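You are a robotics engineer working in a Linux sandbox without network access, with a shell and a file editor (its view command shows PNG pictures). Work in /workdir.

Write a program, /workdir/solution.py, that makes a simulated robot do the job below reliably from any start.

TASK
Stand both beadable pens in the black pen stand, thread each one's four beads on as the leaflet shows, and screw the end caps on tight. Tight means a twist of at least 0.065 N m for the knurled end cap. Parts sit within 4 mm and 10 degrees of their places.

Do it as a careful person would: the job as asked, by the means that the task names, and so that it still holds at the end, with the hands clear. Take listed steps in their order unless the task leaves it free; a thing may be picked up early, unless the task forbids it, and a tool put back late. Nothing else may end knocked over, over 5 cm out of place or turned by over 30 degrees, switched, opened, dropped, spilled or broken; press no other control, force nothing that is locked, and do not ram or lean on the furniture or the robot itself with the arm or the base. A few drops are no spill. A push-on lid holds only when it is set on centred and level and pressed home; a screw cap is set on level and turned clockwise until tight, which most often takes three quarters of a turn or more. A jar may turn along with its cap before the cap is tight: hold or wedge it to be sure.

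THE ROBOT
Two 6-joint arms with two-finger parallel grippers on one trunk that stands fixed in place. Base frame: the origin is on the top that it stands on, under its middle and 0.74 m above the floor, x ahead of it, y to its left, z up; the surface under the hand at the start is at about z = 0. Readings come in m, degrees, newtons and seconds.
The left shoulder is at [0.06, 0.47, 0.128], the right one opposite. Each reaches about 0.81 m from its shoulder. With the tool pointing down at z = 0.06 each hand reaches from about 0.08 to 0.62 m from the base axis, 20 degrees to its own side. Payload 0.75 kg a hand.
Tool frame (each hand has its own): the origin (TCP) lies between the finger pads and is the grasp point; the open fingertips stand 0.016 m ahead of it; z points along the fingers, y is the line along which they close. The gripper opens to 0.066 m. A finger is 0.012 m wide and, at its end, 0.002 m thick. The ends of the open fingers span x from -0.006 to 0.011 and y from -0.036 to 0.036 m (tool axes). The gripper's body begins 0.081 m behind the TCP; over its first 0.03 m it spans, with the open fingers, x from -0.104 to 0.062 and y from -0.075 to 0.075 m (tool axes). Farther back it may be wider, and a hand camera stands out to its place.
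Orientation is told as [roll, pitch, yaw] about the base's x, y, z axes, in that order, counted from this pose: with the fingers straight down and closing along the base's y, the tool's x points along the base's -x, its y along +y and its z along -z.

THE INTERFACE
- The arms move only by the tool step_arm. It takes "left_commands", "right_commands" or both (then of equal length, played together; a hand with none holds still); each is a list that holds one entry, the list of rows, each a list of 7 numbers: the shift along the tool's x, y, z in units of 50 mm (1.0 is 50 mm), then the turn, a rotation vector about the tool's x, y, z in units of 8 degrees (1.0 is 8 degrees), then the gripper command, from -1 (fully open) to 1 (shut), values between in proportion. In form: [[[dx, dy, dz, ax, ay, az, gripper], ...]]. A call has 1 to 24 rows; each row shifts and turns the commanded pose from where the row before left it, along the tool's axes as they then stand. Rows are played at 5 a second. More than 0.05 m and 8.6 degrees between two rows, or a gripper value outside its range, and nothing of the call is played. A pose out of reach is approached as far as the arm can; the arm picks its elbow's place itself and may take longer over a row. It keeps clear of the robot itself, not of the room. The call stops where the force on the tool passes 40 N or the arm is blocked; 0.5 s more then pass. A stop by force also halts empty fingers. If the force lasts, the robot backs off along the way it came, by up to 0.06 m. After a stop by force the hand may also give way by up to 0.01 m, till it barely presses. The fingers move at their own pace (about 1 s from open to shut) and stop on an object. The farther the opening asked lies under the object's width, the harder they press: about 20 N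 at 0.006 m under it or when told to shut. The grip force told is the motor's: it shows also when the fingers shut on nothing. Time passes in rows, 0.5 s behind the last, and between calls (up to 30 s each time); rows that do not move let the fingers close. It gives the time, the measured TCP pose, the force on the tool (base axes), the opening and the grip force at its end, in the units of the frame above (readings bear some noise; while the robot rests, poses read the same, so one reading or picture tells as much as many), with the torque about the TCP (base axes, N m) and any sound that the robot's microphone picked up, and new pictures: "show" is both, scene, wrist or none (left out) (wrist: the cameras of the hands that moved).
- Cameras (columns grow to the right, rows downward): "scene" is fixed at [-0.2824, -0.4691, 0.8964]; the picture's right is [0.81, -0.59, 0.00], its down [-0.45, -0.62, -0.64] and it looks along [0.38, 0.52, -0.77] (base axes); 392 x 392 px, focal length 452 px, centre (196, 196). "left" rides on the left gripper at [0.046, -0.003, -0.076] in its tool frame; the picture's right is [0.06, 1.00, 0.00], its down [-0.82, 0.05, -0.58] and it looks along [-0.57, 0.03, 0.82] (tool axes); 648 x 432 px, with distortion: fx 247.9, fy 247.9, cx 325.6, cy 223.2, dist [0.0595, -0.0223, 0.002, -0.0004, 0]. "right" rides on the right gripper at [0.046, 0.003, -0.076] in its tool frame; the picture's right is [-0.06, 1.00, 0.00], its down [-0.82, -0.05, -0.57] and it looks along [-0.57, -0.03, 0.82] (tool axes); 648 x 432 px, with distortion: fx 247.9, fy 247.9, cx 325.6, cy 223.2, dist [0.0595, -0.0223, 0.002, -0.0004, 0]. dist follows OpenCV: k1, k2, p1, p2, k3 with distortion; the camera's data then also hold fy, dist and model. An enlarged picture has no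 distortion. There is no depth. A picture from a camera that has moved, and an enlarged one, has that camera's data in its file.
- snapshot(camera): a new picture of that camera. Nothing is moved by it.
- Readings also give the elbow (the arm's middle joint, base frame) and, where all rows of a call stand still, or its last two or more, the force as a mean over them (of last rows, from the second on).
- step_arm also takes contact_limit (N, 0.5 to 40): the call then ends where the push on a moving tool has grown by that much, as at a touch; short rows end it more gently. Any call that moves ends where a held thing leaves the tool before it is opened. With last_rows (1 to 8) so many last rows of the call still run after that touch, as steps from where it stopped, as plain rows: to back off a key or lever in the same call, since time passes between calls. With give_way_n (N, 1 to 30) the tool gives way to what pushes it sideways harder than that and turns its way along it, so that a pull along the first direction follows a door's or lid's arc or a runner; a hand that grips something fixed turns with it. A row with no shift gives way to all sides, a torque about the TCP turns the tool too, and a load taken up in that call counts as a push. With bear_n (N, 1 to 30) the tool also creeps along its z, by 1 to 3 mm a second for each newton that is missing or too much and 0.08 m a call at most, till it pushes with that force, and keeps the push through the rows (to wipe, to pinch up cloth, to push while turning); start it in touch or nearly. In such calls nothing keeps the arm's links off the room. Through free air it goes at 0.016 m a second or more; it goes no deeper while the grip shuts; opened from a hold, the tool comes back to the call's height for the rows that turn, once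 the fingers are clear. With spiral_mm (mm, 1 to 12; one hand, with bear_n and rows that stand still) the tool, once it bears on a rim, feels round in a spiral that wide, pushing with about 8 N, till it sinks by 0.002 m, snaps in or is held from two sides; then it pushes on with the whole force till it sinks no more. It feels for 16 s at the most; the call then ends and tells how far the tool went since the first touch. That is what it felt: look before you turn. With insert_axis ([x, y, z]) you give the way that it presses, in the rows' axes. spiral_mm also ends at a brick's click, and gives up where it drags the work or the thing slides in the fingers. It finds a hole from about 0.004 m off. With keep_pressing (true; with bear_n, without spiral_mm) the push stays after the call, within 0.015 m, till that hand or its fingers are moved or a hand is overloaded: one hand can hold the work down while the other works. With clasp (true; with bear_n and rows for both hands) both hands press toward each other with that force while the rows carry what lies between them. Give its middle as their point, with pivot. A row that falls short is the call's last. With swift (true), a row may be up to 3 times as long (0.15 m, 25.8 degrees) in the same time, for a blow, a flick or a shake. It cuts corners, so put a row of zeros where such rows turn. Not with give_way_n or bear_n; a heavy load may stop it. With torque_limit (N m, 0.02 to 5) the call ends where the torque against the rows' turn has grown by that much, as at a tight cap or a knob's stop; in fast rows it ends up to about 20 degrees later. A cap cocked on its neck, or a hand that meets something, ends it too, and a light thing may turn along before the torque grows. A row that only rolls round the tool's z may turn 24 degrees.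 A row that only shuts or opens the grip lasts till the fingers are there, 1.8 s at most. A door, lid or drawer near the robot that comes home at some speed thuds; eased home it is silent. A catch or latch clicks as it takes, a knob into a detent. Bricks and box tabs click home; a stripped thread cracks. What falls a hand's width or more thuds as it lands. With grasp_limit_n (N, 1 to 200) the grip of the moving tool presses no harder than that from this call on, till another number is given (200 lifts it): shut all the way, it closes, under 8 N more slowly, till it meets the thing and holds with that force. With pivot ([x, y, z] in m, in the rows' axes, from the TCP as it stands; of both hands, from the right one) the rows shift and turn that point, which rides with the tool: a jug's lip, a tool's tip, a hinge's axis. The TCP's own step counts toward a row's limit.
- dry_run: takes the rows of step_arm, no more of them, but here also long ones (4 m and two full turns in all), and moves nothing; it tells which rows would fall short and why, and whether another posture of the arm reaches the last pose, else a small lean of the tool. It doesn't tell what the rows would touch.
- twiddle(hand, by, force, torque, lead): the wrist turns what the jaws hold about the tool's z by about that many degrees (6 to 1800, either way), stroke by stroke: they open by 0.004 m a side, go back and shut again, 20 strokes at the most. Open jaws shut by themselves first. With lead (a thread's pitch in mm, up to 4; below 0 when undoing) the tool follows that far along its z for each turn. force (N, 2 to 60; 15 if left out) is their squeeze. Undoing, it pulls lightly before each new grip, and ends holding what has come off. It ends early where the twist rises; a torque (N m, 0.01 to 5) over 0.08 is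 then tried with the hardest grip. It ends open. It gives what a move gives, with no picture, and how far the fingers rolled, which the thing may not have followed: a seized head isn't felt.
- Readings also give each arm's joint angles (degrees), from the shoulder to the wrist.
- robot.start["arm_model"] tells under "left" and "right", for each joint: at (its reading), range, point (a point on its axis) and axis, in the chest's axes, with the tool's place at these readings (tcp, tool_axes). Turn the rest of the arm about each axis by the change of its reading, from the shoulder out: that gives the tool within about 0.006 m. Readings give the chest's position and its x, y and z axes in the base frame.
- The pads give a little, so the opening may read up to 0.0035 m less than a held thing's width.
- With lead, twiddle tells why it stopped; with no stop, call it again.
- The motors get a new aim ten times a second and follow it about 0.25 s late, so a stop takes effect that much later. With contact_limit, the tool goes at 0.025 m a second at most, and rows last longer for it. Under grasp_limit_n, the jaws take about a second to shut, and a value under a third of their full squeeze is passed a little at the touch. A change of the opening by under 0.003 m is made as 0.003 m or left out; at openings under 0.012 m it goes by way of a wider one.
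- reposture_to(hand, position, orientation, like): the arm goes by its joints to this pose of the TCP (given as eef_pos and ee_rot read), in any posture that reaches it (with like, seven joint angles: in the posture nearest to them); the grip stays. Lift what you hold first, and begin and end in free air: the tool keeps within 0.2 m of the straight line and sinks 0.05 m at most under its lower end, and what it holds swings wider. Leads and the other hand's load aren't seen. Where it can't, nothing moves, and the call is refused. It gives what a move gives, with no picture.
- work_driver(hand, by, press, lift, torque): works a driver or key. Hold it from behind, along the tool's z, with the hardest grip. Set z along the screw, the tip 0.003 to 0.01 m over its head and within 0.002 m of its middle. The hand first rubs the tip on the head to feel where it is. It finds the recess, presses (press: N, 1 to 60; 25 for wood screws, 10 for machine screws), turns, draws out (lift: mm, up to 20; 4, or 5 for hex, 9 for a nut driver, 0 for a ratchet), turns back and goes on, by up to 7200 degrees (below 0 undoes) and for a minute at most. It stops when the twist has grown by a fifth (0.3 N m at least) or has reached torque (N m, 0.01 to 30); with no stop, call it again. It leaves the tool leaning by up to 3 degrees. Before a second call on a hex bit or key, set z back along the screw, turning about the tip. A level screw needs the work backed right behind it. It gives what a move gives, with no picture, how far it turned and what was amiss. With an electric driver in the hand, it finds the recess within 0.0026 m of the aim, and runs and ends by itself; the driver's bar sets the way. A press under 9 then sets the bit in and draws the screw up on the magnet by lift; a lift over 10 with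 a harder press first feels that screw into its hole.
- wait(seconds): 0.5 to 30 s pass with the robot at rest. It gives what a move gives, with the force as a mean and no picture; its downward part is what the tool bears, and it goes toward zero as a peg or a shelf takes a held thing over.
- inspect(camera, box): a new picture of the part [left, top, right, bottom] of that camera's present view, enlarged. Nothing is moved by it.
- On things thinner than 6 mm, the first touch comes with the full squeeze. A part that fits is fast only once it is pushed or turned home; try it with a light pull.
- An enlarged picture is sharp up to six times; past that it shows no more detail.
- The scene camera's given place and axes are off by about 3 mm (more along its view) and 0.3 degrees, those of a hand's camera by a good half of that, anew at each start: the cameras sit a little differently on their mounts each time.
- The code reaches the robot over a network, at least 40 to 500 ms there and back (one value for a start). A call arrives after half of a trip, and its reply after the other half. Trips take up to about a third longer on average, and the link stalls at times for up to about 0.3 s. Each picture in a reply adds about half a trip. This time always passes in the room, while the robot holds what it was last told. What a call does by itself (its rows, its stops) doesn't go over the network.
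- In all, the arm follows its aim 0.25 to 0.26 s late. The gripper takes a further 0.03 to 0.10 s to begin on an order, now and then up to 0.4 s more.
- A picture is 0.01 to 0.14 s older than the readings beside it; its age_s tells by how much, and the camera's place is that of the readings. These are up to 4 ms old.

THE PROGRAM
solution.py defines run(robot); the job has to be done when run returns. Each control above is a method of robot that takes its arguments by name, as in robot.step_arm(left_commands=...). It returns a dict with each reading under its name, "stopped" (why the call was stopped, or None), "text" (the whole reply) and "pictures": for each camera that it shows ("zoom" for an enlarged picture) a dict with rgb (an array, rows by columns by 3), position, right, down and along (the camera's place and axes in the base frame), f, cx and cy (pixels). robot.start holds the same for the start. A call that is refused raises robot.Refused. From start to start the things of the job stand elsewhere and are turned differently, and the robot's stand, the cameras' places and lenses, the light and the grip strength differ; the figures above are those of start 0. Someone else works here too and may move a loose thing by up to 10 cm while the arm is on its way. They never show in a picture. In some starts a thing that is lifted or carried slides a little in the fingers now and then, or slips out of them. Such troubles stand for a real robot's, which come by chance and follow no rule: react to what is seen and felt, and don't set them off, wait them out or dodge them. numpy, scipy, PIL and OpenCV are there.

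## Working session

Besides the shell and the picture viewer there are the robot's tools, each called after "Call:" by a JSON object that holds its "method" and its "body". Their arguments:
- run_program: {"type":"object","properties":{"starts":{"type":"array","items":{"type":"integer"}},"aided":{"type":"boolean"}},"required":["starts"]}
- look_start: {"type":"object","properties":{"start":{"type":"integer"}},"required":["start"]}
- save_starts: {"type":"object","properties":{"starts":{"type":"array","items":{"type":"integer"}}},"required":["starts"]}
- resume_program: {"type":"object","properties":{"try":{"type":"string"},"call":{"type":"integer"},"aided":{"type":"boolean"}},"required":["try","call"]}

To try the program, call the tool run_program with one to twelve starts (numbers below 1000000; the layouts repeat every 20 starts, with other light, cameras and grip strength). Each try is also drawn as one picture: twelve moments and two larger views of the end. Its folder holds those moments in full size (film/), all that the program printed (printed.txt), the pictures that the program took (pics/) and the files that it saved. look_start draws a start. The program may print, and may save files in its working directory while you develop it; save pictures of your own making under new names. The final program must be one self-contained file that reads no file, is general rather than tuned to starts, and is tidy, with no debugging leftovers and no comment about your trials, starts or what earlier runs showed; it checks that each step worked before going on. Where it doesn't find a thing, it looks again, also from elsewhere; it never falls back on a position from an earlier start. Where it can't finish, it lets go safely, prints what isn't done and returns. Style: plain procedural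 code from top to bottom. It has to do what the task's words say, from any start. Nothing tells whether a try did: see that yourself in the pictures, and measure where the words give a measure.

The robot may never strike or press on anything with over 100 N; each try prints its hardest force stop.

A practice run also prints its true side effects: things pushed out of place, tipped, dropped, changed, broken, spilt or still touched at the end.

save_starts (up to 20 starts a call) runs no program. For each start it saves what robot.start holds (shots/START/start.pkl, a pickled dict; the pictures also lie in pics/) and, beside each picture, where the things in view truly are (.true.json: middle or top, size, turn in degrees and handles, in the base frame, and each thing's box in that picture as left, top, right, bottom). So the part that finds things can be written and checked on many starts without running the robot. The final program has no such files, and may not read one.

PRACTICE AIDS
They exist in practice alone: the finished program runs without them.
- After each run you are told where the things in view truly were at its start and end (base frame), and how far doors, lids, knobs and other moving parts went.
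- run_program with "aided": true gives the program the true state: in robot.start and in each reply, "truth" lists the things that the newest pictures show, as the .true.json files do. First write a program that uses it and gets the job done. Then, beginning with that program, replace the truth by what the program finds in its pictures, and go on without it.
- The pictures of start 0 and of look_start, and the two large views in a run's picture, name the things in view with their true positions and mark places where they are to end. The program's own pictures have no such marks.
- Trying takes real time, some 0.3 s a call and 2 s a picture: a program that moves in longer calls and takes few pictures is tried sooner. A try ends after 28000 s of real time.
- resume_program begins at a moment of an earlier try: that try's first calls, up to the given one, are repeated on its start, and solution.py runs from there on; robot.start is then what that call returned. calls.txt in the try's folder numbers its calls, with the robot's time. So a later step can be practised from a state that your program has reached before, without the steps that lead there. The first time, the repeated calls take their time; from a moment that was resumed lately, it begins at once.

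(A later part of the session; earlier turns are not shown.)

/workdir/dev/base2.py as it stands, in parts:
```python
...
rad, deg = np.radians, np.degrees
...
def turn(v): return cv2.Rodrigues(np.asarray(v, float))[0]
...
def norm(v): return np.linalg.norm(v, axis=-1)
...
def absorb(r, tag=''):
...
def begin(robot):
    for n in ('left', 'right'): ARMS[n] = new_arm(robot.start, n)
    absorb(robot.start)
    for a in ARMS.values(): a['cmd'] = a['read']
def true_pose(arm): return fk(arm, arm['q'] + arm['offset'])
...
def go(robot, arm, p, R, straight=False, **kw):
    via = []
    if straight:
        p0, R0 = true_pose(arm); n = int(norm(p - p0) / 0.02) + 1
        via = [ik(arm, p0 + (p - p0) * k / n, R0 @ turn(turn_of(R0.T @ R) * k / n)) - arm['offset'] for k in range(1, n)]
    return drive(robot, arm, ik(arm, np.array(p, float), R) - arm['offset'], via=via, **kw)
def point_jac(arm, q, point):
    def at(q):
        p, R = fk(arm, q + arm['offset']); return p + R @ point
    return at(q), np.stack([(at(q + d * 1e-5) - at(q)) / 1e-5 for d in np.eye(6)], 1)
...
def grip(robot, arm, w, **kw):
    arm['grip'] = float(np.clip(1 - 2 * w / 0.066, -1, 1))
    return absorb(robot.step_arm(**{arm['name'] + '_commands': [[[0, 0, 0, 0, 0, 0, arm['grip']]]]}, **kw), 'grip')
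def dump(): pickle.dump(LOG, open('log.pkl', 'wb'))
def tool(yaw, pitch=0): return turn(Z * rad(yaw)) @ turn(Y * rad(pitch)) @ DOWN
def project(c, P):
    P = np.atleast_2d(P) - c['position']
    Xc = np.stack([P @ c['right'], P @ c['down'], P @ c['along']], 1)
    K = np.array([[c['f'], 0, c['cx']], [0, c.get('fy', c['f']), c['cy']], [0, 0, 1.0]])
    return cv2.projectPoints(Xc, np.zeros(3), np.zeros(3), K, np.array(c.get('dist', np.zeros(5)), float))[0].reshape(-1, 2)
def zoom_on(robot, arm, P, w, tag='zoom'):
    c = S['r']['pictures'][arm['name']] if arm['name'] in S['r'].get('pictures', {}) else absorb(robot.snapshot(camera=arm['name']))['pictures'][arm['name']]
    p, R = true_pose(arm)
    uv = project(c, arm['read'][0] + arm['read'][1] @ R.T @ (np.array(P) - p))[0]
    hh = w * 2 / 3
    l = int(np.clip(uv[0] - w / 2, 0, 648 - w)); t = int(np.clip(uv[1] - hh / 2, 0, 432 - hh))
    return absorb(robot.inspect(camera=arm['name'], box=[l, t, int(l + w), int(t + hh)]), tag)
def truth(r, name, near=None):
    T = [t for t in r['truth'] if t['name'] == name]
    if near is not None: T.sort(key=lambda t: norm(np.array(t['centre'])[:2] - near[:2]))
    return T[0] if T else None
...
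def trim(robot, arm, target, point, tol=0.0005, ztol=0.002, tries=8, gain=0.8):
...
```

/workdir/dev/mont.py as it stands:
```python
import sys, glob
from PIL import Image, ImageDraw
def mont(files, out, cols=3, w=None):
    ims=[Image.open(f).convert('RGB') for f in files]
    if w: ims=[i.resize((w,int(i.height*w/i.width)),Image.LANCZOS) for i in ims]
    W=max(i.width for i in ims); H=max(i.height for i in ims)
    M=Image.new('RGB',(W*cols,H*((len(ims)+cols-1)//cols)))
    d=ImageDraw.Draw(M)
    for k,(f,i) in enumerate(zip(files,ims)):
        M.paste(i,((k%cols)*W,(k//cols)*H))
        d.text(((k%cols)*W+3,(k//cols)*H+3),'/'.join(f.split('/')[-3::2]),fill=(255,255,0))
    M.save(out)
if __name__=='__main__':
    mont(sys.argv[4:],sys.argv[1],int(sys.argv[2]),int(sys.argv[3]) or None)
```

View /workdir/tmp/m.png

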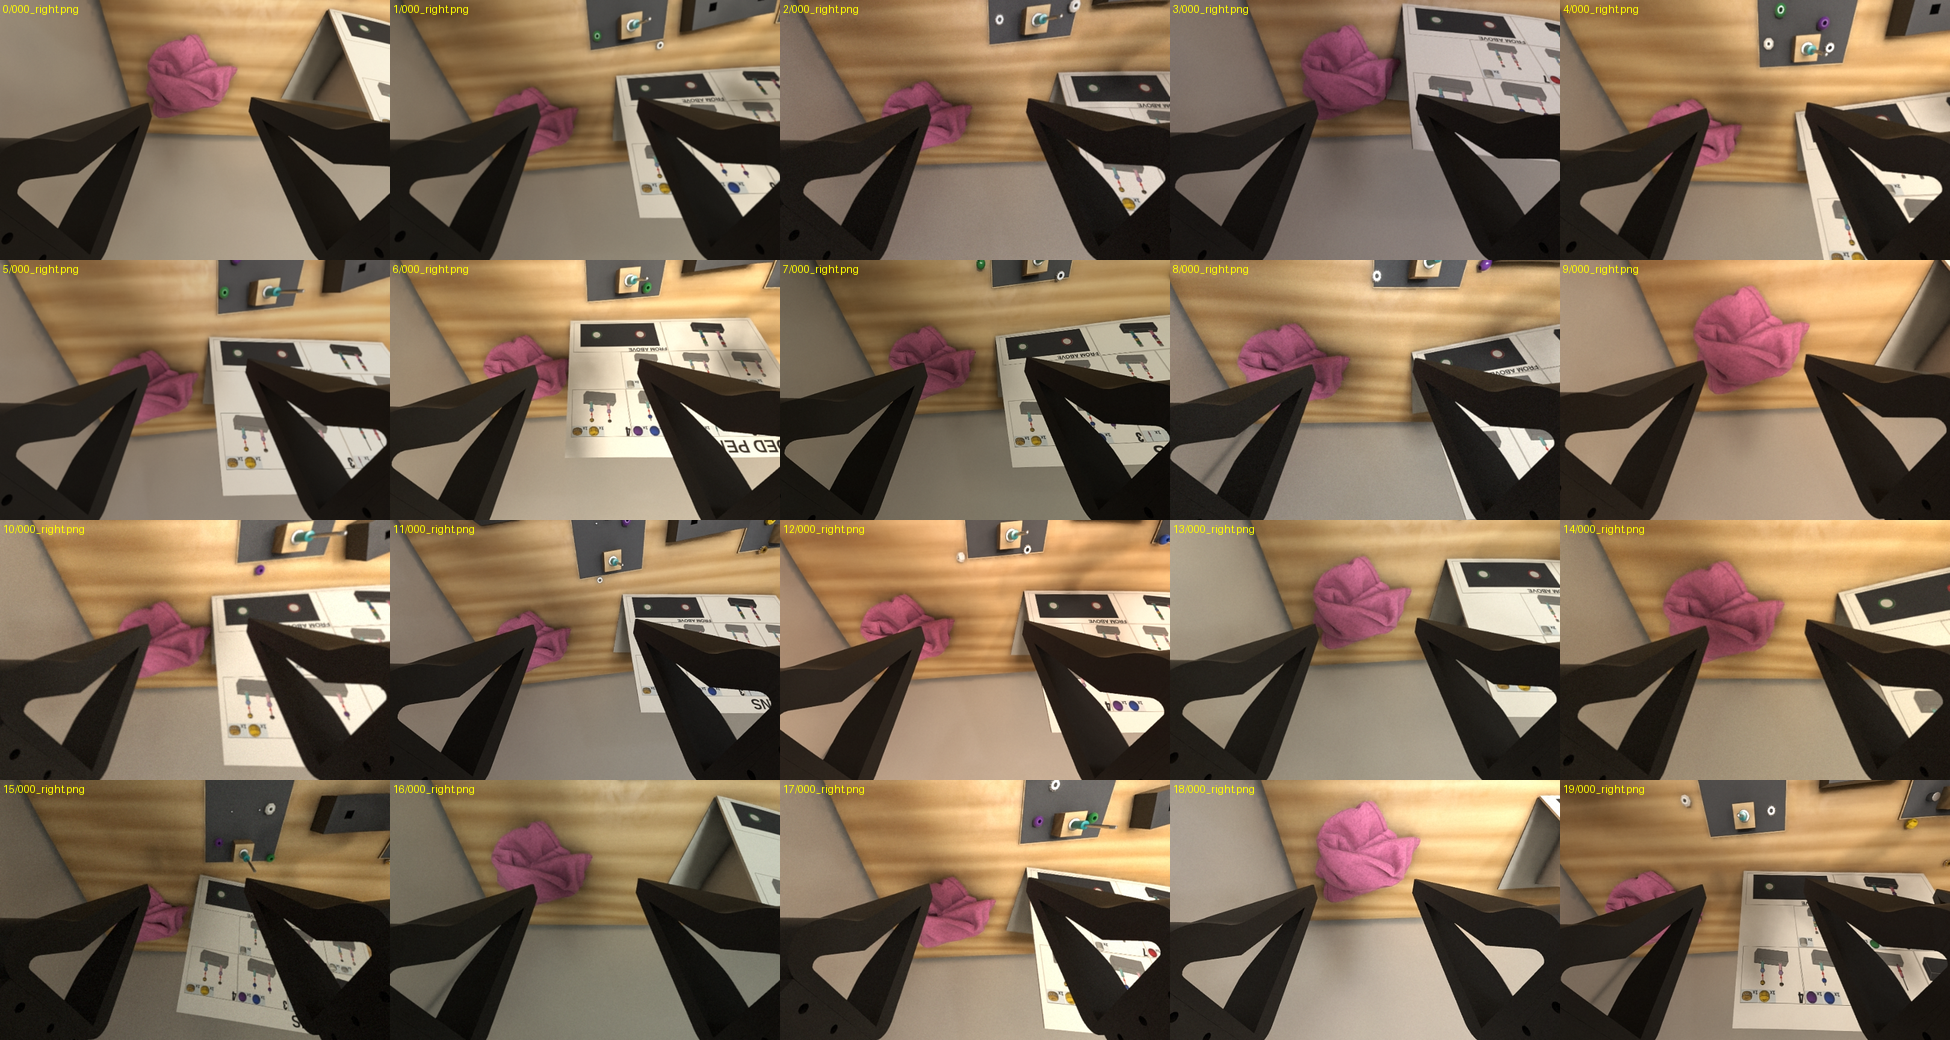

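```bash
cd /workdir; cat > dev/exp13.py <<'E'
G = np.array([0.003, 0, 0.010])
def seen(robot, name, near=None):
    for cam in ('left', 'scene', 'right'):
        t = truth(absorb(robot.snapshot(camera=cam), 'snap'), name, near)
        if t: return t
def to(robot, L, P, R, G=G, fine=True, **kw):
    q = L['q'].copy()
    r = go(robot, L, P - R @ G, R, **kw); L['way'] = np.sign(L['q'] - q)
    if fine: trim(robot, L, P, G, tol=0.0007, ztol=0.001, tries=5)
    return r
def believed(robot, L, name, P):
    r = zoom_on(robot, L, P, 160); c = r['pictures']['zoom']; t = truth(r, name, P)
    b = t['box']; u, v = (b[0] + b[2]) / 2, (b[1] + b[3]) / 2
    d = np.array(c['along']) + np.array(c['right']) * (u - c['cx']) / c['f'] + np.array(c['down']) * (v - c['cy']) / c['f']
    p, R = true_pose(L); p0, R0 = L['read']
    d = R @ R0.T @ d; o = p + R @ (R0.T @ (np.array(c['position']) - p0) + [0, 0.0, 0])
    return o + d * (P[2] - o[2]) / d[2]
def fetch(robot, L, name, R, w, G=G, near=None, dz=0, force=15):
    P = np.array(seen(robot, name, near)['centre'])
    grip(robot, L, w)
    to(robot, L, np.r_[P[:2], 0.19], R, G, fine=False)
    to(robot, L, P + [0, 0, 0.03 if dz == 0 else 0.085], R, G, straight=True, fine=False)
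    if dz == 0:
        Q = believed(robot, L, name, P); print(' corr', (Q - P) * 1000); P = Q
    P = P + [0, 0, dz]
    to(robot, L, P, R, G, straight=True, step=0.015)
    zoom_on(robot, L, P, 200, 'pre')
    r = grip(robot, L, 0.0, grasp_limit_n=force)
    if r['stopped']: print(r['stopped'])
    to(robot, L, P + [0, 0, 0.06], R, G, straight=True, step=0.015, fine=False)
    to(robot, L, np.r_[P[:2], 0.20], R, G, straight=True, fine=False)
    print('held', name, L['width'], S['r']['left_gripper_force'], short(seen(robot, name, near)))
def short(t): return t and (t['centre'], t['yaw'], t['tilt'])
def offset(robot, L, name, near=None):
    p, R = true_pose(L)
    return R.T @ (np.array(seen(robot, name, near)['centre']) - p)
def run(robot):
    try: job(robot)
    finally: dump()
def job(robot):
    begin(robot)
    L, Rr = ARMS['left'], ARMS['right']
    L['offset'] = rad([2.38, -0.07, -0.7, -5.24, -2.2, 0.01]) * L['sign']
    go(robot, L, [0.2, 0.1, 0.23], tool(0))
    fetch(robot, L, 'pink beadable pen', tool(-90), 0.03, dz=-0.008)
    R = tool(-86)
    hole = np.array([0.248, -0.017, 0.048]) + turn(Z * rad(4)) @ [0, 0.04, 0]
    to(robot, L, hole + [0, 0, 0.085], R, fine=False)
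    g = offset(robot, L, 'pink beadable pen')
    to(robot, L, hole + [0, 0, 0.072], R, g, straight=True)
    r = to(robot, L, hole + [0, 0, 0.028], R, g, straight=True, step=0.005, fine=False)
    grip(robot, L, 0.03)
    to(robot, L, hole + [0, 0, 0.14], R, straight=True, fine=False)
    pen = seen(robot, 'pink beadable pen'); print(short(pen))
    tip = np.r_[pen['centre'][:2], pen['foot_top_z'][1]]
    for name, off, gz, low in (('red round bead', 0, 0.011, 0.008), ('blue round bead', 0.0015, 0.011, 0.03), ('gold spacer bead', 0, 0.0135, 0.008), ('yellow faceted bead', 0.003, 0.011, 0.008)):
        R = tool(-60, -15)
        fetch(robot, L, name, R, 0.032, np.array([0.003, 0, gz]))
        if L['width'] < 0.005: continue
        to(robot, L, tip + [0, 0, 0.035], R, fine=False)
        g = offset(robot, L, name); print(' g', g * 1000)
        to(robot, L, tip + [off, 0, 0.011], R, g, straight=True, step=0.01)
        print(' above', short(seen(robot, name)))
        zoom_on(robot, L, tip, 140)
        r = to(robot, L, tip + [off, 0, -low], R, g, straight=True, step=0.003, fine=False)
        zoom_on(robot, L, tip, 140)
        print(' down', r['left_force'], (point_jac(L, L['q'], g)[0] - tip) * 1000, short(seen(robot, name)), short(seen(robot, 'pink beadable pen')))
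        r = grip(robot, L, 0.03); print(r['text'][-200:] if 'sound' in r['text'] else '', end='')
        to(robot, L, tip + [0, 0, 0.04], R, straight=True, fine=False)
        zoom_on(robot, L, tip - [0, 0, 0.04], 200)
        print(' after', short(seen(robot, name)))
    R = tool(-70)
    fetch(robot, L, 'knurled end cap', R, 0.03, np.array([0.0, 0, 0.011]), near=np.array([0.16, 0.17]))
    to(robot, L, tip + [0, 0, 0.035], R, fine=False)
    g = offset(robot, L, 'knurled end cap', tip); print(' g', g * 1000)
    to(robot, L, tip + [0, 0, 0.010], R, g, straight=True, step=0.01)
    zoom_on(robot, L, tip, 140)
    r = to(robot, L, tip + [0, 0, 0.001], R, g, straight=True, step=0.003, fine=False)
    print(' down', r['left_force'], (point_jac(L, L['q'], g)[0] - tip) * 1000, short(seen(robot, 'knurled end cap', tip)))
    zoom_on(robot, L, tip, 140)
    for k in range(2):
        r = absorb(robot.twiddle(hand='left', by=720, force=15, torque=0.075, lead=0.7), 'twiddle'); print(r['text'][:700])
        print(short(seen(robot, 'knurled end cap', tip)), short(seen(robot, 'black pen stand')))
E
cat dev/base2.py dev/exp13.py > solution.py
```

```text
(no output)
```

Call:
{"method": "run_program", "body": {"starts": [1], "aided": true}}

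```text
start 1: the program crashed; ended at 21 s after 17 calls; force stops 0; side effects: none; picture: runs/013_start1/film.png
truly, at the start (base frame, m): black pen stand middle [0.248, -0.017, 0.024], turned 94.0 degrees; pink beadable pen middle [0.258, 0.185, 0.078], turned -90.0 degrees; purple round bead middle [0.156, -0.298, 0.008], turned 25.0 degrees; gold spacer bead middle [0.101, 0.202, 0.004], turned -1.0 degrees; red round bead middle [0.23, 0.237, 0.014], turned -86.0 degrees; teal beadable pen middle [0.258, -0.195, 0.078], turned -90.0 degrees; blue round bead middle [0.185, 0.254, 0.014], turned -121.0 degrees; yellow faceted bead middle [0.141, 0.261, 0.013], turned 75.0 degrees; silver spacer bead middle [0.299, -0.123, 0.004], turned 13.0 degrees; green round bead middle [0.264, -0.257, 0.014], turned 162.0 degrees; knurled end cap middle [0.159, 0.171, 0.013], turned 10.0 degrees; beaded pens leaflet middle [0.461, -0.016, 0.133], turned -94.0 degrees; bead board middle [0.2, 0.185, 0.025], turned -90.0 degrees; bead board middle [0.2, -0.195, 0.025], turned -90.0 degrees; pink t-shirt middle [0.462, -0.461, 0.026], its own corners (two of the hem, then the upper outer ends) [[0.48, -0.468, 0.001], [0.446, -0.41, 0.001], [0.424, -0.374, 0.005], [0.529, -0.534, 0.001]], the middle of its top edge [0.461, -0.346, 0.001], 24% lying open
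truly, at the end (base frame, m): black pen stand middle [0.248, -0.017, 0.024], turned 94.0 degrees; pink beadable pen middle [0.252, 0.071, 0.04], turned -78.0 degrees; purple round bead middle [0.156, -0.298, 0.008], turned 25.0 degrees; gold spacer bead middle [0.097, 0.202, 0.004], turned -1.0 degrees; red round bead middle [0.226, 0.238, 0.014], turned -86.0 degrees; teal beadable pen middle [0.258, -0.195, 0.078], turned -90.0 degrees; blue round bead middle [0.181, 0.255, 0.014], turned -121.0 degrees; yellow faceted bead middle [0.137, 0.262, 0.013], turned 75.0 degrees; silver spacer bead middle [0.299, -0.123, 0.004], turned 13.0 degrees; green round bead middle [0.264, -0.257, 0.014], turned 162.0 degrees; knurled end cap middle [0.155, 0.172, 0.013], turned 10.0 degrees; beaded pens leaflet middle [0.461, -0.016, 0.133], turned -94.0 degrees; bead board middle [0.2, -0.195, 0.025], turned -90.0 degrees; bead board middle [0.196, 0.186, 0.025], turned -90.0 degrees; pink t-shirt middle [0.462, -0.461, 0.026], its own corners (two of the hem, then the upper outer ends) [[0.48, -0.468, 0.001], [0.446, -0.41, 0.001], [0.424, -0.374, 0.005], [0.529, -0.534, 0.001]], the middle of its top edge [0.461, -0.346, 0.001], 24% lying open
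held pink beadable pen 0.0109 15.6 ([0.252, 0.182, 0.209], -90.0, 0)
STOPPED stopped in row 5 (left hand): the held thing left the tool; the commanded pose is now the measured one
Traceback (most recent call last):
  File "solution.py", line 189, in run
    try: job(robot)
         ~~~^^^^^^^
  File "solution.py", line 201, in job
    to(robot, L, hole + [0, 0, 0.072], R, g, straight=True)
    ~~^^^^^^^^^^^^^^^^^^^^^^^^^^^^^^^^^^^^^^^^^^^^^^^^^^^^^
  File "solution.py", line 160, in to
    if fine: trim(robot, L, P, G, tol=0.0007, ztol=0.001, tries=5)
             ~~~~^^^^^^^^^^^^^^^^^^^^^^^^^^^^^^^^^^^^^^^^^^^^^^^^^
  File "solution.py", line 146, in trim
    at, J = point_jac(arm, arm['q'], point)
            ~~~~~~~~~^^^^^^^^^^^^^^^^^^^^^^
  File "solution.py", line 104, in point_jac
    return at(q), np.stack([(at(q + d * 1e-5) - at(q)) / 1e-5 for d in np.eye(6)], 1)
           ~~^^^
  File "solution.py", line 103, in at
    p, R = fk(arm, q + arm['offset']); return p + R @ point
                   ~~^~~~~~~~~~~~~~~
TypeError: unsupported operand type(s) for +: 'NoneType' and 'float'
```

```bash
cd /workdir; python3 - <<'E'
import pickle
L=pickle.load(open('runs/013_start1/log.pkl','rb'))
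for t,r,_ in L[8:]:
    if 'left_eef_pos' in r: print(t,r['clock'],r['left_eef_pos'],r['left_grip_width'],r['left_gripper_force'],r['left_force'],r['stopped'],[ (x['centre'],x['tilt']) for x in r.get('truth',[]) if 'pink bead' in x['name']])
print(L[-1][1]['text'])
E
python3 dev/mont.py tmp/m.png 4 400 $(ls runs/013_start1/film/* | tail -4)
```

```text
grip 11.6 [0.2507, 0.19, 0.0764] 0.0109 16.0 [-0.4, -1.0, 4.1] None [([0.253, 0.185, 0.078], 0)]
 13.8 [0.251, 0.1896, 0.1396] 0.0109 15.9 [0.6, 0.5, -2.1] None [([0.255, 0.185, 0.142], 1)]
 15.1 [0.2479, 0.1867, 0.2067] 0.0109 15.6 [-0.2, 0.1, -1.1] None [([0.252, 0.182, 0.209], 0)]
 17.5 [0.2457, 0.0282, 0.1355] 0.0 25.6 [0.4, -0.8, -0.5] stopped in row 5 (left hand): the held thing left the tool; the commanded pose is now the measured one [([0.252, 0.071, 0.04], 60)]
 19.1 [0.2441, -0.018, 0.2121] 0.0 25.8 [-0.7, 3.5, -0.1] None [([0.252, 0.071, 0.04], 60)]
trim 20.1 [0.2448, -0.0199, 0.218] 0.0 25.7 [-0.6, -1.1, -0.6] None [([0.252, 0.071, 0.04], 60)]
trim 21.1 [0.2449, -0.0189, 0.2181] 0.0 26.2 [-0.7, 1.2, 1.1] None [([0.252, 0.071, 0.04], 60)]
clock: 21.1
left_eef_pos: [0.2449, -0.0189, 0.2181]
left_ee_rot: [-5.2, 1.3, -86.3]
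left_force: [-0.7, 1.2, 1.1]
left_moment: [-0.01, 0.0, -0.02]
left_grip_width: 0.0
left_gripper_force: 26.2
left_joint angles: [67.6, 49.3, 0.0, 13.1, 5.2, 120.4, -16.2]
left_elbow: [0.1622, 0.224, 0.2779]
right_eef_pos: [0.3139, -0.2775, 0.3126]
right_ee_rot: [-0.7, 0.9, 0.1]
right_force: [0.2, 0.1, -1.2]
right_moment: [0.05, -0.03, 0.02]
right_grip_width: 0.0659
right_gripper_force: 0.1
right_joint angles: [37.2, -4.9, 0.0, 79.4, 0.0, 106.6, 37.1]
right_elbow: [0.0869, -0.45, 0.432]
left joints allow a turn about the tool's z of: [160.0, -190.0]
chest position: [-0.0001, 0.0002, 0.1281]
chest axes: [[1.0, 0.0, 0.0], [0.0, 1.0, 0.0], [0.0, 0.0, 1.0]]
```

View /workdir/tmp/m.png

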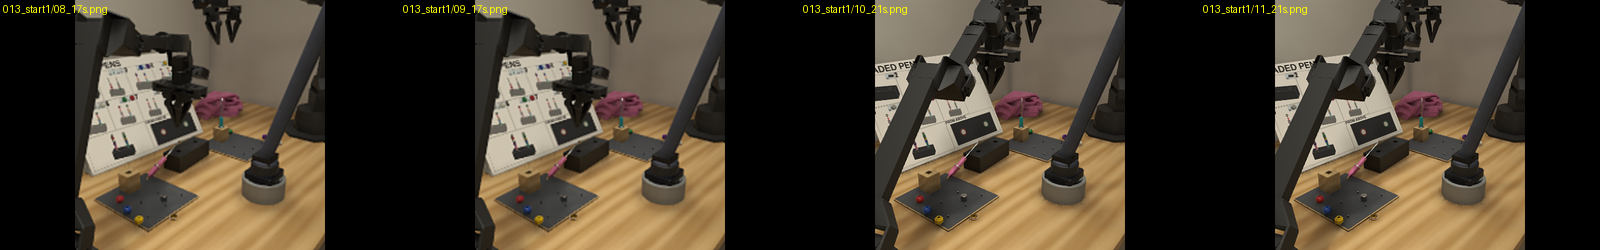

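Call:
{"method": "run_program", "body": {"starts": [1], "aided": true}}

```text
start 1: the program crashed; ended at 36 s after 31 calls; force stops 0; side effects: none; picture: runs/014_start1/film.png
truly, at the start (base frame, m): black pen stand middle [0.248, -0.017, 0.024], turned 94.0 degrees; pink beadable pen middle [0.258, 0.185, 0.078], turned -90.0 degrees; purple round bead middle [0.156, -0.298, 0.008], turned 25.0 degrees; gold spacer bead middle [0.101, 0.202, 0.004], turned -1.0 degrees; red round bead middle [0.23, 0.237, 0.014], turned -86.0 degrees; teal beadable pen middle [0.258, -0.195, 0.078], turned -90.0 degrees; blue round bead middle [0.185, 0.254, 0.014], turned -121.0 degrees; yellow faceted bead middle [0.141, 0.261, 0.013], turned 75.0 degrees; silver spacer bead middle [0.299, -0.123, 0.004], turned 13.0 degrees; green round bead middle [0.264, -0.257, 0.014], turned 162.0 degrees; knurled end cap middle [0.159, 0.171, 0.013], turned 10.0 degrees; beaded pens leaflet middle [0.461, -0.016, 0.133], turned -94.0 degrees; bead board middle [0.2, 0.185, 0.025], turned -90.0 degrees; bead board middle [0.2, -0.195, 0.025], turned -90.0 degrees; pink t-shirt middle [0.462, -0.461, 0.026], its own corners (two of the hem, then the upper outer ends) [[0.48, -0.468, 0.001], [0.446, -0.41, 0.001], [0.424, -0.374, 0.005], [0.529, -0.534, 0.001]], the middle of its top edge [0.461, -0.346, 0.001], 24% lying open
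truly, at the end (base frame, m): black pen stand middle [0.248, -0.017, 0.024], turned 94.0 degrees; pink beadable pen middle [0.245, 0.023, 0.076], turned -86.0 degrees; purple round bead middle [0.156, -0.298, 0.008], turned 25.0 degrees; gold spacer bead middle [0.097, 0.202, 0.004], turned -1.0 degrees; red round bead middle [0.226, 0.237, 0.014], turned -87.0 degrees; teal beadable pen middle [0.258, -0.195, 0.078], turned -90.0 degrees; blue round bead middle [0.181, 0.254, 0.014], turned -121.0 degrees; yellow faceted bead middle [0.137, 0.261, 0.013], turned 75.0 degrees; silver spacer bead middle [0.299, -0.123, 0.004], turned 13.0 degrees; green round bead middle [0.264, -0.257, 0.014], turned 162.0 degrees; knurled end cap middle [0.155, 0.171, 0.013], turned 10.0 degrees; bead board middle [0.196, 0.185, 0.025], turned -90.0 degrees; bead board middle [0.2, -0.195, 0.025], turned -90.0 degrees; beaded pens leaflet middle [0.461, -0.016, 0.133], turned -94.0 degrees; pink t-shirt middle [0.462, -0.461, 0.026], its own corners (two of the hem, then the upper outer ends) [[0.48, -0.468, 0.001], [0.446, -0.41, 0.001], [0.424, -0.374, 0.005], [0.529, -0.534, 0.001]], the middle of its top edge [0.461, -0.346, 0.001], 24% lying open
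held pink beadable pen 0.0109 16.2 ([0.255, 0.183, 0.21], -90.0, 1)
([0.245, 0.023, 0.076], -86.0, 0)
Traceback (most recent call last):
  File "solution.py", line 189, in run
    try: job(robot)
         ~~~^^^^^^^
  File "solution.py", line 209, in job
    fetch(robot, L, name, R, 0.032, np.array([0.003, 0, gz]))
    ~~~~~^^^^^^^^^^^^^^^^^^^^^^^^^^^^^^^^^^^^^^^^^^^^^^^^^^^^
  File "solution.py", line 175, in fetch
    Q = believed(robot, L, name, P); print(' corr', (Q - P) * 1000); P = Q
  File "solution.py", line 164, in believed
    b = t['box']; u, v = (b[0] + b[2]) / 2, (b[1] + b[3]) / 2
        ~^^^^^^^
KeyError: 'box'
```

```bash
cd /workdir; python3 - <<'E'
s=open('dev/exp13.py').read()
old=s[s.index("    b = t['box']"):s.index("    d = np.array(c['along'])")]
new='''    if 'gold' in name: return P + S['corr']
    im = cv2.GaussianBlur(c['rgb'], (0, 0), 2).astype(float)
    m = (im.max(2) - im.min(2) > 0.45 * im.max(2)) & (im.max(2) > 25) if 'cap' not in name else im.max(2) > np.median(im.max(2)) + 40
    if 'red' in name: m &= im[..., 1] < 0.45 * im[..., 0]
    if 'blue' in name: m &= im[..., 2] > im[..., 0]
    if 'yellow' in name: m &= im[..., 2] < 0.25 * im[..., 0]
    cs = [cv2.convexHull(k) for k in cv2.findContours(m.astype(np.uint8), cv2.RETR_EXTERNAL, cv2.CHAIN_APPROX_NONE)[0]]
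    cs = [cv2.fitEllipse(k) for k in cs if 3000 < cv2.contourArea(k) < 30000]
    p, R = true_pose(L); e = project(c, L['read'][0] + L['read'][1] @ R.T @ (P - p))[0]
    u, v = min(cs, key=lambda k: norm(np.array(k[0]) - e))[0]
    if 'cap' in name: P = P + [0, 0, 0.007]
'''
s=s.replace(old,new).replace("    return o + d * (P[2] - o[2]) / d[2]","    S['corr'] = o + d * (P[2] - o[2]) / d[2] - P\n    return P + S['corr'] - [0, 0, 0.007 * ('cap' in name)]")
open('dev/exp13.py','w').write(s)
E
cat dev/base2.py dev/exp13.py > solution.py
```

```text
(no output)
```

Call:
{"method": "run_program", "body": {"starts": [1], "aided": true}}

```text
start 1: the program ran to its end; ended at 241 s after 178 calls; force stops 6, the hardest at 49 N; side effects: none; picture: runs/015_start1/film.png
truly, at the start (base frame, m): black pen stand middle [0.248, -0.017, 0.024], turned 94.0 degrees; pink beadable pen middle [0.258, 0.185, 0.078], turned -90.0 degrees; purple round bead middle [0.156, -0.298, 0.008], turned 25.0 degrees; gold spacer bead middle [0.101, 0.202, 0.004], turned -1.0 degrees; red round bead middle [0.23, 0.237, 0.014], turned -86.0 degrees; teal beadable pen middle [0.258, -0.195, 0.078], turned -90.0 degrees; blue round bead middle [0.185, 0.254, 0.014], turned -121.0 degrees; yellow faceted bead middle [0.141, 0.261, 0.013], turned 75.0 degrees; silver spacer bead middle [0.299, -0.123, 0.004], turned 13.0 degrees; green round bead middle [0.264, -0.257, 0.014], turned 162.0 degrees; knurled end cap middle [0.159, 0.171, 0.013], turned 10.0 degrees; beaded pens leaflet middle [0.461, -0.016, 0.133], turned -94.0 degrees; bead board middle [0.2, 0.185, 0.025], turned -90.0 degrees; bead board middle [0.2, -0.195, 0.025], turned -90.0 degrees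; pink t-shirt middle [0.462, -0.461, 0.026], its own corners (two of the hem, then the upper outer ends) [[0.48, -0.468, 0.001], [0.446, -0.41, 0.001], [0.424, -0.374, 0.005], [0.529, -0.534, 0.001]], the middle of its top edge [0.461, -0.346, 0.001], 24% lying open
truly, at the end (base frame, m): black pen stand middle [0.247, -0.016, 0.024], turned 94.0 degrees; pink beadable pen middle [0.244, 0.024, 0.076], turned -86.0 degrees; purple round bead middle [0.156, -0.298, 0.008], turned 25.0 degrees; gold spacer bead middle [0.098, 0.202, 0.004], turned -1.0 degrees; red round bead middle [0.232, 0.23, 0.014], turned -53.0 degrees; teal beadable pen middle [0.258, -0.195, 0.078], turned -90.0 degrees; blue round bead middle [0.244, 0.025, 0.089], turned -136.0 degrees; yellow faceted bead middle [0.244, 0.025, 0.104], turned 62.0 degrees; silver spacer bead middle [0.299, -0.123, 0.004], turned 13.0 degrees; green round bead middle [0.264, -0.257, 0.014], turned 162.0 degrees; knurled end cap middle [0.244, 0.024, 0.142], turned 112.0 degrees; bead board middle [0.201, 0.178, 0.025], turned -90.0 degrees; beaded pens leaflet middle [0.461, -0.016, 0.133], turned -94.0 degrees; bead board middle [0.2, -0.195, 0.025], turned -90.0 degrees; pink t-shirt middle [0.462, -0.461, 0.026], its own corners (two of the hem, then the upper outer ends) [[0.48, -0.468, 0.001], [0.446, -0.41, 0.001], [0.424, -0.374, 0.005], [0.529, -0.534, 0.001]], the middle of its top edge [0.461, -0.346, 0.001], 24% lying open
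rom after the stop); the commanded pose is now the measured one
held gold spacer bead 0.0 4.9 ([0.098, 0.202, 0.004], -1.0, 0)
 corr [ 2.91 -1.49 -0.  ]
STOPPED stopped in row 2 (left hand): the force on the tool passed its limit at 40 N (the readings are from after the stop); the commanded pose is now the measured one
held yellow faceted bead 0.0173 12.5 ([0.137, 0.253, 0.192], 74.0, 2)
 g [ 4.69 -1.3  17.78]
 above ([0.246, 0.024, 0.154], 73.0, 1)
 down [0.1, -0.1, 1.5] [  3.64   0.21 -13.87] ([0.247, 0.024, 0.131], 73.0, 2) ([0.246, 0.023, 0.076], -86.0, 1)
 after ([0.245, 0.023, 0.104], 73.0, 0)
 corr [ 2.7  -4.01  0.  ]
STOPPED stopped in row 2 (left hand): the force on the tool passed its limit at 40 N (the readings are from after the stop); the commanded pose is now the measured one
held knurled end cap 0.0131 15.2 ([0.155, 0.162, 0.195], 5.0, 1)
 g [ 3.88 -1.9  17.59]
 down [1.8, -3.6, 2.3] [-0.71  0.46  0.33] ([0.243, 0.023, 0.144], 4.0, 1)
clock: 211.9
left_eef_pos: [0.246, 0.0377, 0.1453]
left_ee_rot: [-5.8, 3.2, -64.3]
left_force: [0.8, 0.0, -0.8]
left_mean force: [0.13, -0.38, -0.98]
left_moment: [-0.02, -0.04, 0.01]
left_grip_width: 0.0416
left_gripper_force: 0.1
left_joint angles: [64.2, 25.4, 0.0, 70.3, 5.8, 87.5, -0.3]
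left_elbow: [0.139, 0.3058, 0.373]
right_eef_pos: [0.3144, -0.2773, 0.312]
right_ee_rot: [-0.7, 0.9, 0.0]
right_force: [0.0, -0.1, 1.0]
right_mean force: [-0.01, 0.03, 0.25]
right_moment: [-0.02, -0.01, 0.01]
right_grip_width: 0.0659
right_gripper_force: 0.0
right_joint angles: [37.2, -4.8, 0.0, 79.5, 0.0, 106.6, 37.1]
right_elbow: [0.087, -0.449, 0.4319]
chest position: [-0.0001, 0.0002, 0.1281]
chest ax
([0.245, 0.023, 0.143], 2.0, 0) ([0.248, -0.017, 0.024], 94.0, 0)
clock: 241.0
left_eef_pos: [0.2455, 0.0369, 0.1395]
left_ee_rot: [-6.2, 1.4, -72.4]
left_force: [0.4, -0.2, 0.2]
left_mean force: [0.35, -1.02, 0.56]
left_moment: [-0.01, -0.01, 0.02]
left_grip_width: 0.0189
left_gripper_force: 0.2
left_joint angles: [64.3, 25.0, 0.0, 71.9, 6.0, 85.4, -8.7]
left_elbow: [0.1381, 0.307, 0.375]
right_eef_pos: [0.3144, -0.2773, 0.312]
right_ee_rot: [-0.7, 0.9, 0.0]
right_force: [-0.1, -0.5, 0.8]
right_mean force: [-0.06, -0.19, 0.0]
right_moment: [-0.04, 0.02, 0.03]
right_grip_width: 0.0659
right_gripper_force: 0.0
right_joint angles: [37.2, -4.8, 0.0, 79.5, 0.0, 106.6, 37.1]
right_elbow: [0.087, -0.449, 0.4319]
chest position: [-0.0001, 0.0002, 0.1281]
chest ax
([0.244, 0.024, 0.142], 112.0, 0) ([0.247, -0.016, 0.024], 94.0, 0)
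```

```bash
cd /workdir; cut -c1-200 runs/015_start1/printed.txt | head -22; python3 - <<'E'
import pickle
L=pickle.load(open('runs/015_start1/log.pkl','rb'))
for i,(t,r,_) in enumerate(L):
    if t=='twiddle': print(i,r['text'][700:]); print([k for k in r if k not in L[0][1]])
    if 'left_eef_pos' in r and (r['stopped'] or t=='grip'): print(i,t,r['clock'],r['left_eef_pos'],r['left_grip_width'],r['left_force'],(r['stopped'] or '')[:60])
E
ls runs/015_start1/pics | grep zoom.png | tr '\n' ' '
```

```text
held pink beadable pen 0.0109 15.9 ([0.255, 0.186, 0.209], -90.0, 1)
([0.244, 0.023, 0.076], -85.0, 0)
 corr [ 7.21 -5.6  -0.  ]
STOPPED stopped in row 2 (left hand): the force on the tool passed its limit at 40 N (the readings are from after the stop); the commanded pose is now the measured one
STOPPED stopped in row 6 (left hand): the held thing left the tool; the commanded pose is now the measured one
held red round bead 0.0 25.5 ([0.229, 0.235, 0.014], -53.0, 0)
 corr [ 6.13 -5.65 -0.  ]
held blue round bead 0.0157 16.0 ([0.18, 0.252, 0.197], -125.0, 1)
 g [11.7  -1.99 14.77]
 above ([0.245, 0.024, 0.154], -125.0, 1)
 down [-0.5, -1.1, 1.9] [  2.14  -0.46 -33.41] ([0.246, 0.024, 0.111], -125.0, 1) ([0.245, 0.023, 0.076], -85.0, 1)
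 after ([0.245, 0.023, 0.089], -125.0, 0)
 corr [ 6.13 -5.65 -0.  ]
STOPPED stopped in row 2 (left hand): the force on the tool passed its limit at 49 N (the readings are from after the stop); the commanded pose is now the measured one
STOPPED stopped in row 2 (left hand): the force on the tool passed its limit at 43 N (the readings are from after the stop); the commanded pose is now the measured one
stopped in row 1 (left hand): the force on the tool passed its limit at 46 N (the readings are from after the stop); the commanded pose is now the measured one
held gold spacer bead 0.0 4.9 ([0.098, 0.202, 0.004], -1.0, 0)
 corr [ 2.91 -1.49 -0.  ]
STOPPED stopped in row 2 (left hand): the force on the tool passed its limit at 40 N (the readings are from after the stop); the commanded pose is now the measured one
held yellow faceted bead 0.0173 12.5 ([0.137, 0.253, 0.192], 74.0, 2)
 g [ 4.69 -1.3  17.78]
 above ([0.246, 0.024, 0.154], 73.0, 1)
3 grip 2.8 [0.1921, 0.1079, 0.2283] 0.0301 [0.7, -3.2, -0.2] 
11 grip 13.4 [0.2509, 0.1896, 0.0775] 0.0109 [1.6, -1.1, -0.8] 
24 grip 28.0 [0.2442, 0.0317, 0.0763] 0.0298 [0.3, -0.8, 1.0] 
28 grip 31.2 [0.244, 0.0271, 0.1917] 0.0326 [0.5, -0.1, -0.4] 
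37 trim 40.8 [0.2294, 0.2394, 0.0241] 0.0326 [-1.0, 0.9, 7.0] stopped in row 2 (left hand): the force on the tool passed i
41 grip 43.5 [0.2283, 0.239, 0.0242] 0.0163 [-0.5, -0.6, 2.3] 
43  47.1 [0.2232, 0.2351, 0.173] 0.0 [0.4, 0.1, -1.0] stopped in row 6 (left hand): the held thing left the tool; 
46 grip 48.4 [0.2233, 0.2351, 0.173] 0.032 [0.6, -0.9, -0.2] 
59 grip 60.5 [0.1848, 0.2537, 0.0234] 0.016 [-1.7, 2.0, 29.7] 
79 grip 79.1 [0.2521, 0.0286, 0.1201] 0.0298 [-0.7, -0.9, 1.2] 
85 grip 82.0 [0.2397, 0.0307, 0.1916] 0.0326 [0.2, -1.9, -0.3] 
91 trim 88.7 [0.1066, 0.2081, 0.0222] 0.0326 [-0.3, 1.0, 5.2] stopped in row 2 (left hand): the force on the tool passed i
93 trim 90.9 [0.1062, 0.2073, 0.0223] 0.033 [0.3, 0.9, 6.2] stopped in row 2 (left hand): the force on the tool passed i
98 grip 93.8 [0.1078, 0.2072, 0.0222] 0.0294 [0.3, 0.9, 6.0] stopped in row 1 (left hand): the force on the tool passed i
103 grip 99.0 [0.0938, 0.2068, 0.211] 0.032 [-0.7, 0.1, -2.2] 
112 trim 107.4 [0.1395, 0.2655, 0.0227] 0.032 [-2.3, 3.5, 9.7] stopped in row 2 (left hand): the force on the tool passed i
116 grip 110.5 [0.1386, 0.2642, 0.0228] 0.0173 [0.0, -1.4, 8.0] 
136 grip 126.6 [0.2477, 0.035, 0.1417] 0.0301 [0.1, 1.0, 1.5] 
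142 grip 128.8 [0.2413, 0.0315, 0.1891] 0.0301 [0.1, -0.4, -1.6] 
152 trim 139.2 [0.1576, 0.17, 0.0248] 0.0301 [-0.1, 0.4, 5.6] stopped in row 2 (left hand): the force on the tool passed i
155 grip 141.2 [0.1575, 0.169, 0.0247] 0.0128 [-0.6, 0.4, 0.4] 
173 es: [[1.0, 0.0, 0.0], [0.0, 1.0, 0.0], [0.0, 0.0, 1.0]]
stops so far: 6, the hardest at 49 N
fingers rolled: 720.0
strokes: 6
['left_mean force', 'right_mean force', 'stops so far', 'fingers rolled', 'strokes']
176 es: [[1.0, 0.0, 0.0], [0.0, 1.0, 0.0], [0.0, 0.0, 1.0]]
stops so far: 6, the hardest at 49 N
fingers rolled: 207.0
strokes: 4
stopped: the twist at the wrist rose to the torque asked for
['left_mean force', 'right_mean force', 'stops so far', 'fingers rolled', 'strokes']
176 twiddle 241.0 [0.2455, 0.0369, 0.1395] 0.0189 [0.4, -0.2, 0.2] the twist at the wrist rose to the torque asked for
012_zoom.png 038_zoom.png 047_zoom.png 059_zoom.png 068_zoom.png 085_zoom.png 089_zoom.png 096_zoom.png 104_zoom.png 113_zoom.png 125_zoom.png 134_zoom.png 151_zoom.png 154_zoom.png 161_zoom.png 168_zoom.png 177_zoom.png 193_zoom.png 197_zoom.png 
```

```bash
cd /workdir/runs/015_start1/pics; python3 ../../../dev/mont.py /workdir/tmp/m.png 4 480 038_zoom.png 047_zoom.png 068_zoom.png 085_zoom.png 089_zoom.png 096_zoom.png 125_zoom.png 134_zoom.png 151_zoom.png 154_zoom.png 161_zoom.png 168_zoom.png 177_zoom.png 193_zoom.png 197_zoom.png 104_zoom.png
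```

```text
(no output)
```

View /workdir/tmp/m.png

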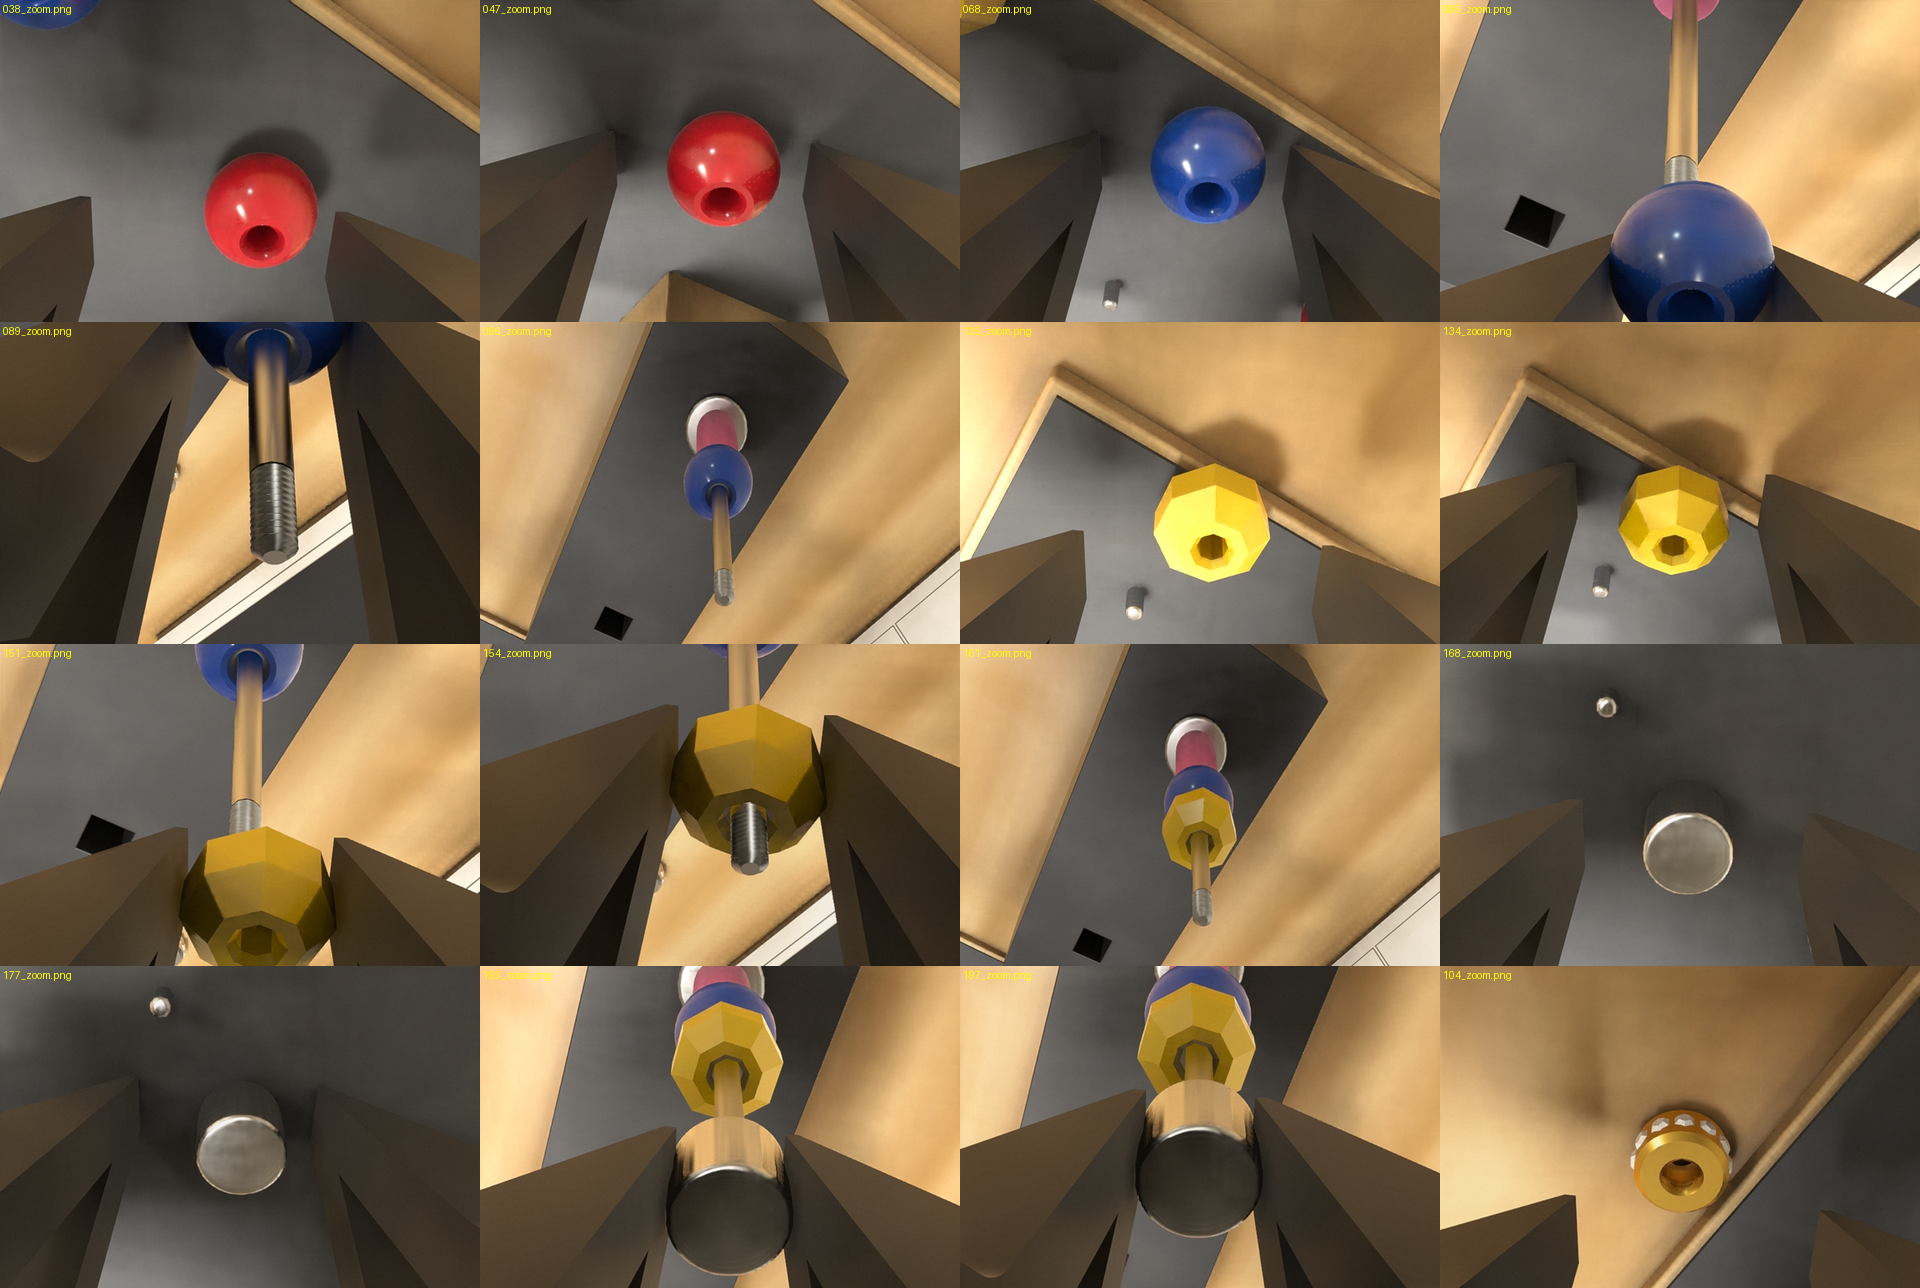

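```bash
cd /workdir
df -h . | tail -1; cat runs/015_start1/pics/038_zoom.json; echo; cat runs/015_start1/pics/037_left.json; echo; ls runs/015_start1/pics | sed -n 20,40p | tr '\n' ' '; python3 - <<'E'
import pickle,numpy as np,cv2
L=pickle.load(open('/workdir/runs/015_start1/log.pkl','rb'))
ims={}
for t,r,_ in L:
    if 'left' in r.get('pictures',{}) and 'left_grip_width' in r:
        c=r['pictures']['left'];K=np.array([[c['f'],0,c['cx']],[0,c['fy'],c['cy']],[0,0,1.]])
        ims.setdefault(round(r['left_grip_width'],3),[]).append(cv2.undistort(c['rgb'],K,np.array(c['dist'],float)))
print({k:len(v) for k,v in ims.items()}, c['f'],c['cx'],c['cy'])
print(L[0][1]['arm_model']['left']['range'])
out=[(255*(np.max(ims[k],0)/255.)**.6).astype(np.uint8) for k in (0.0,0.03,0.033,0.066)]
M=np.vstack([np.hstack(out[:2]),np.hstack(out[2:])])
cv2.imwrite('/workdir/tmp/m.png',M[...,::-1])
E
```

```text
/dev/vda        252G  1.9G   80G   3% /
{"position": [0.1811, 0.2978, 0.1112], "right": [0.7798, 0.6187, -0.0946], "down": [0.4788, -0.4924, 0.7269], "along": [0.4031, -0.6122, -0.6802], "f": 1009.9, "cx": 290.2, "cy": 501.2, "age_s": 0.048}
{"position": [0.1812, 0.2977, 0.1114], "right": [0.7794, 0.6193, -0.0946], "down": [0.4792, -0.4921, 0.7268], "along": [0.4035, -0.6118, -0.6803], "f": 247.9, "cx": 325.6, "cy": 223.2, "fy": 247.9, "dist": [0.0595, -0.0223, 0.002, -0.0004, 0], "model": "radial", "age_s": 0.024}
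032_left.png 037_left.json 037_left.png 038_zoom.json 038_zoom.png 046_left.json 046_left.png 047_zoom.json 047_zoom.png 052_left.json 052_left.png 053_left.json 053_left.png 058_left.json 058_left.png 059_zoom.json 059_zoom.png 067_left.json 067_left.png 068_zoom.json 068_zoom.png {0.066: 1} 247.9 325.6 223.2
[[-175.0, 175.0], [-104.0, 70.0], [0.0, 0.0], [2.0, 178.0], [-175.0, 175.0], [-105.0, 126.0], [-175.0, 175.0]]Traceback (most recent call last):
  File "<stdin>", line 10, in <module>
KeyError: 0.0
```

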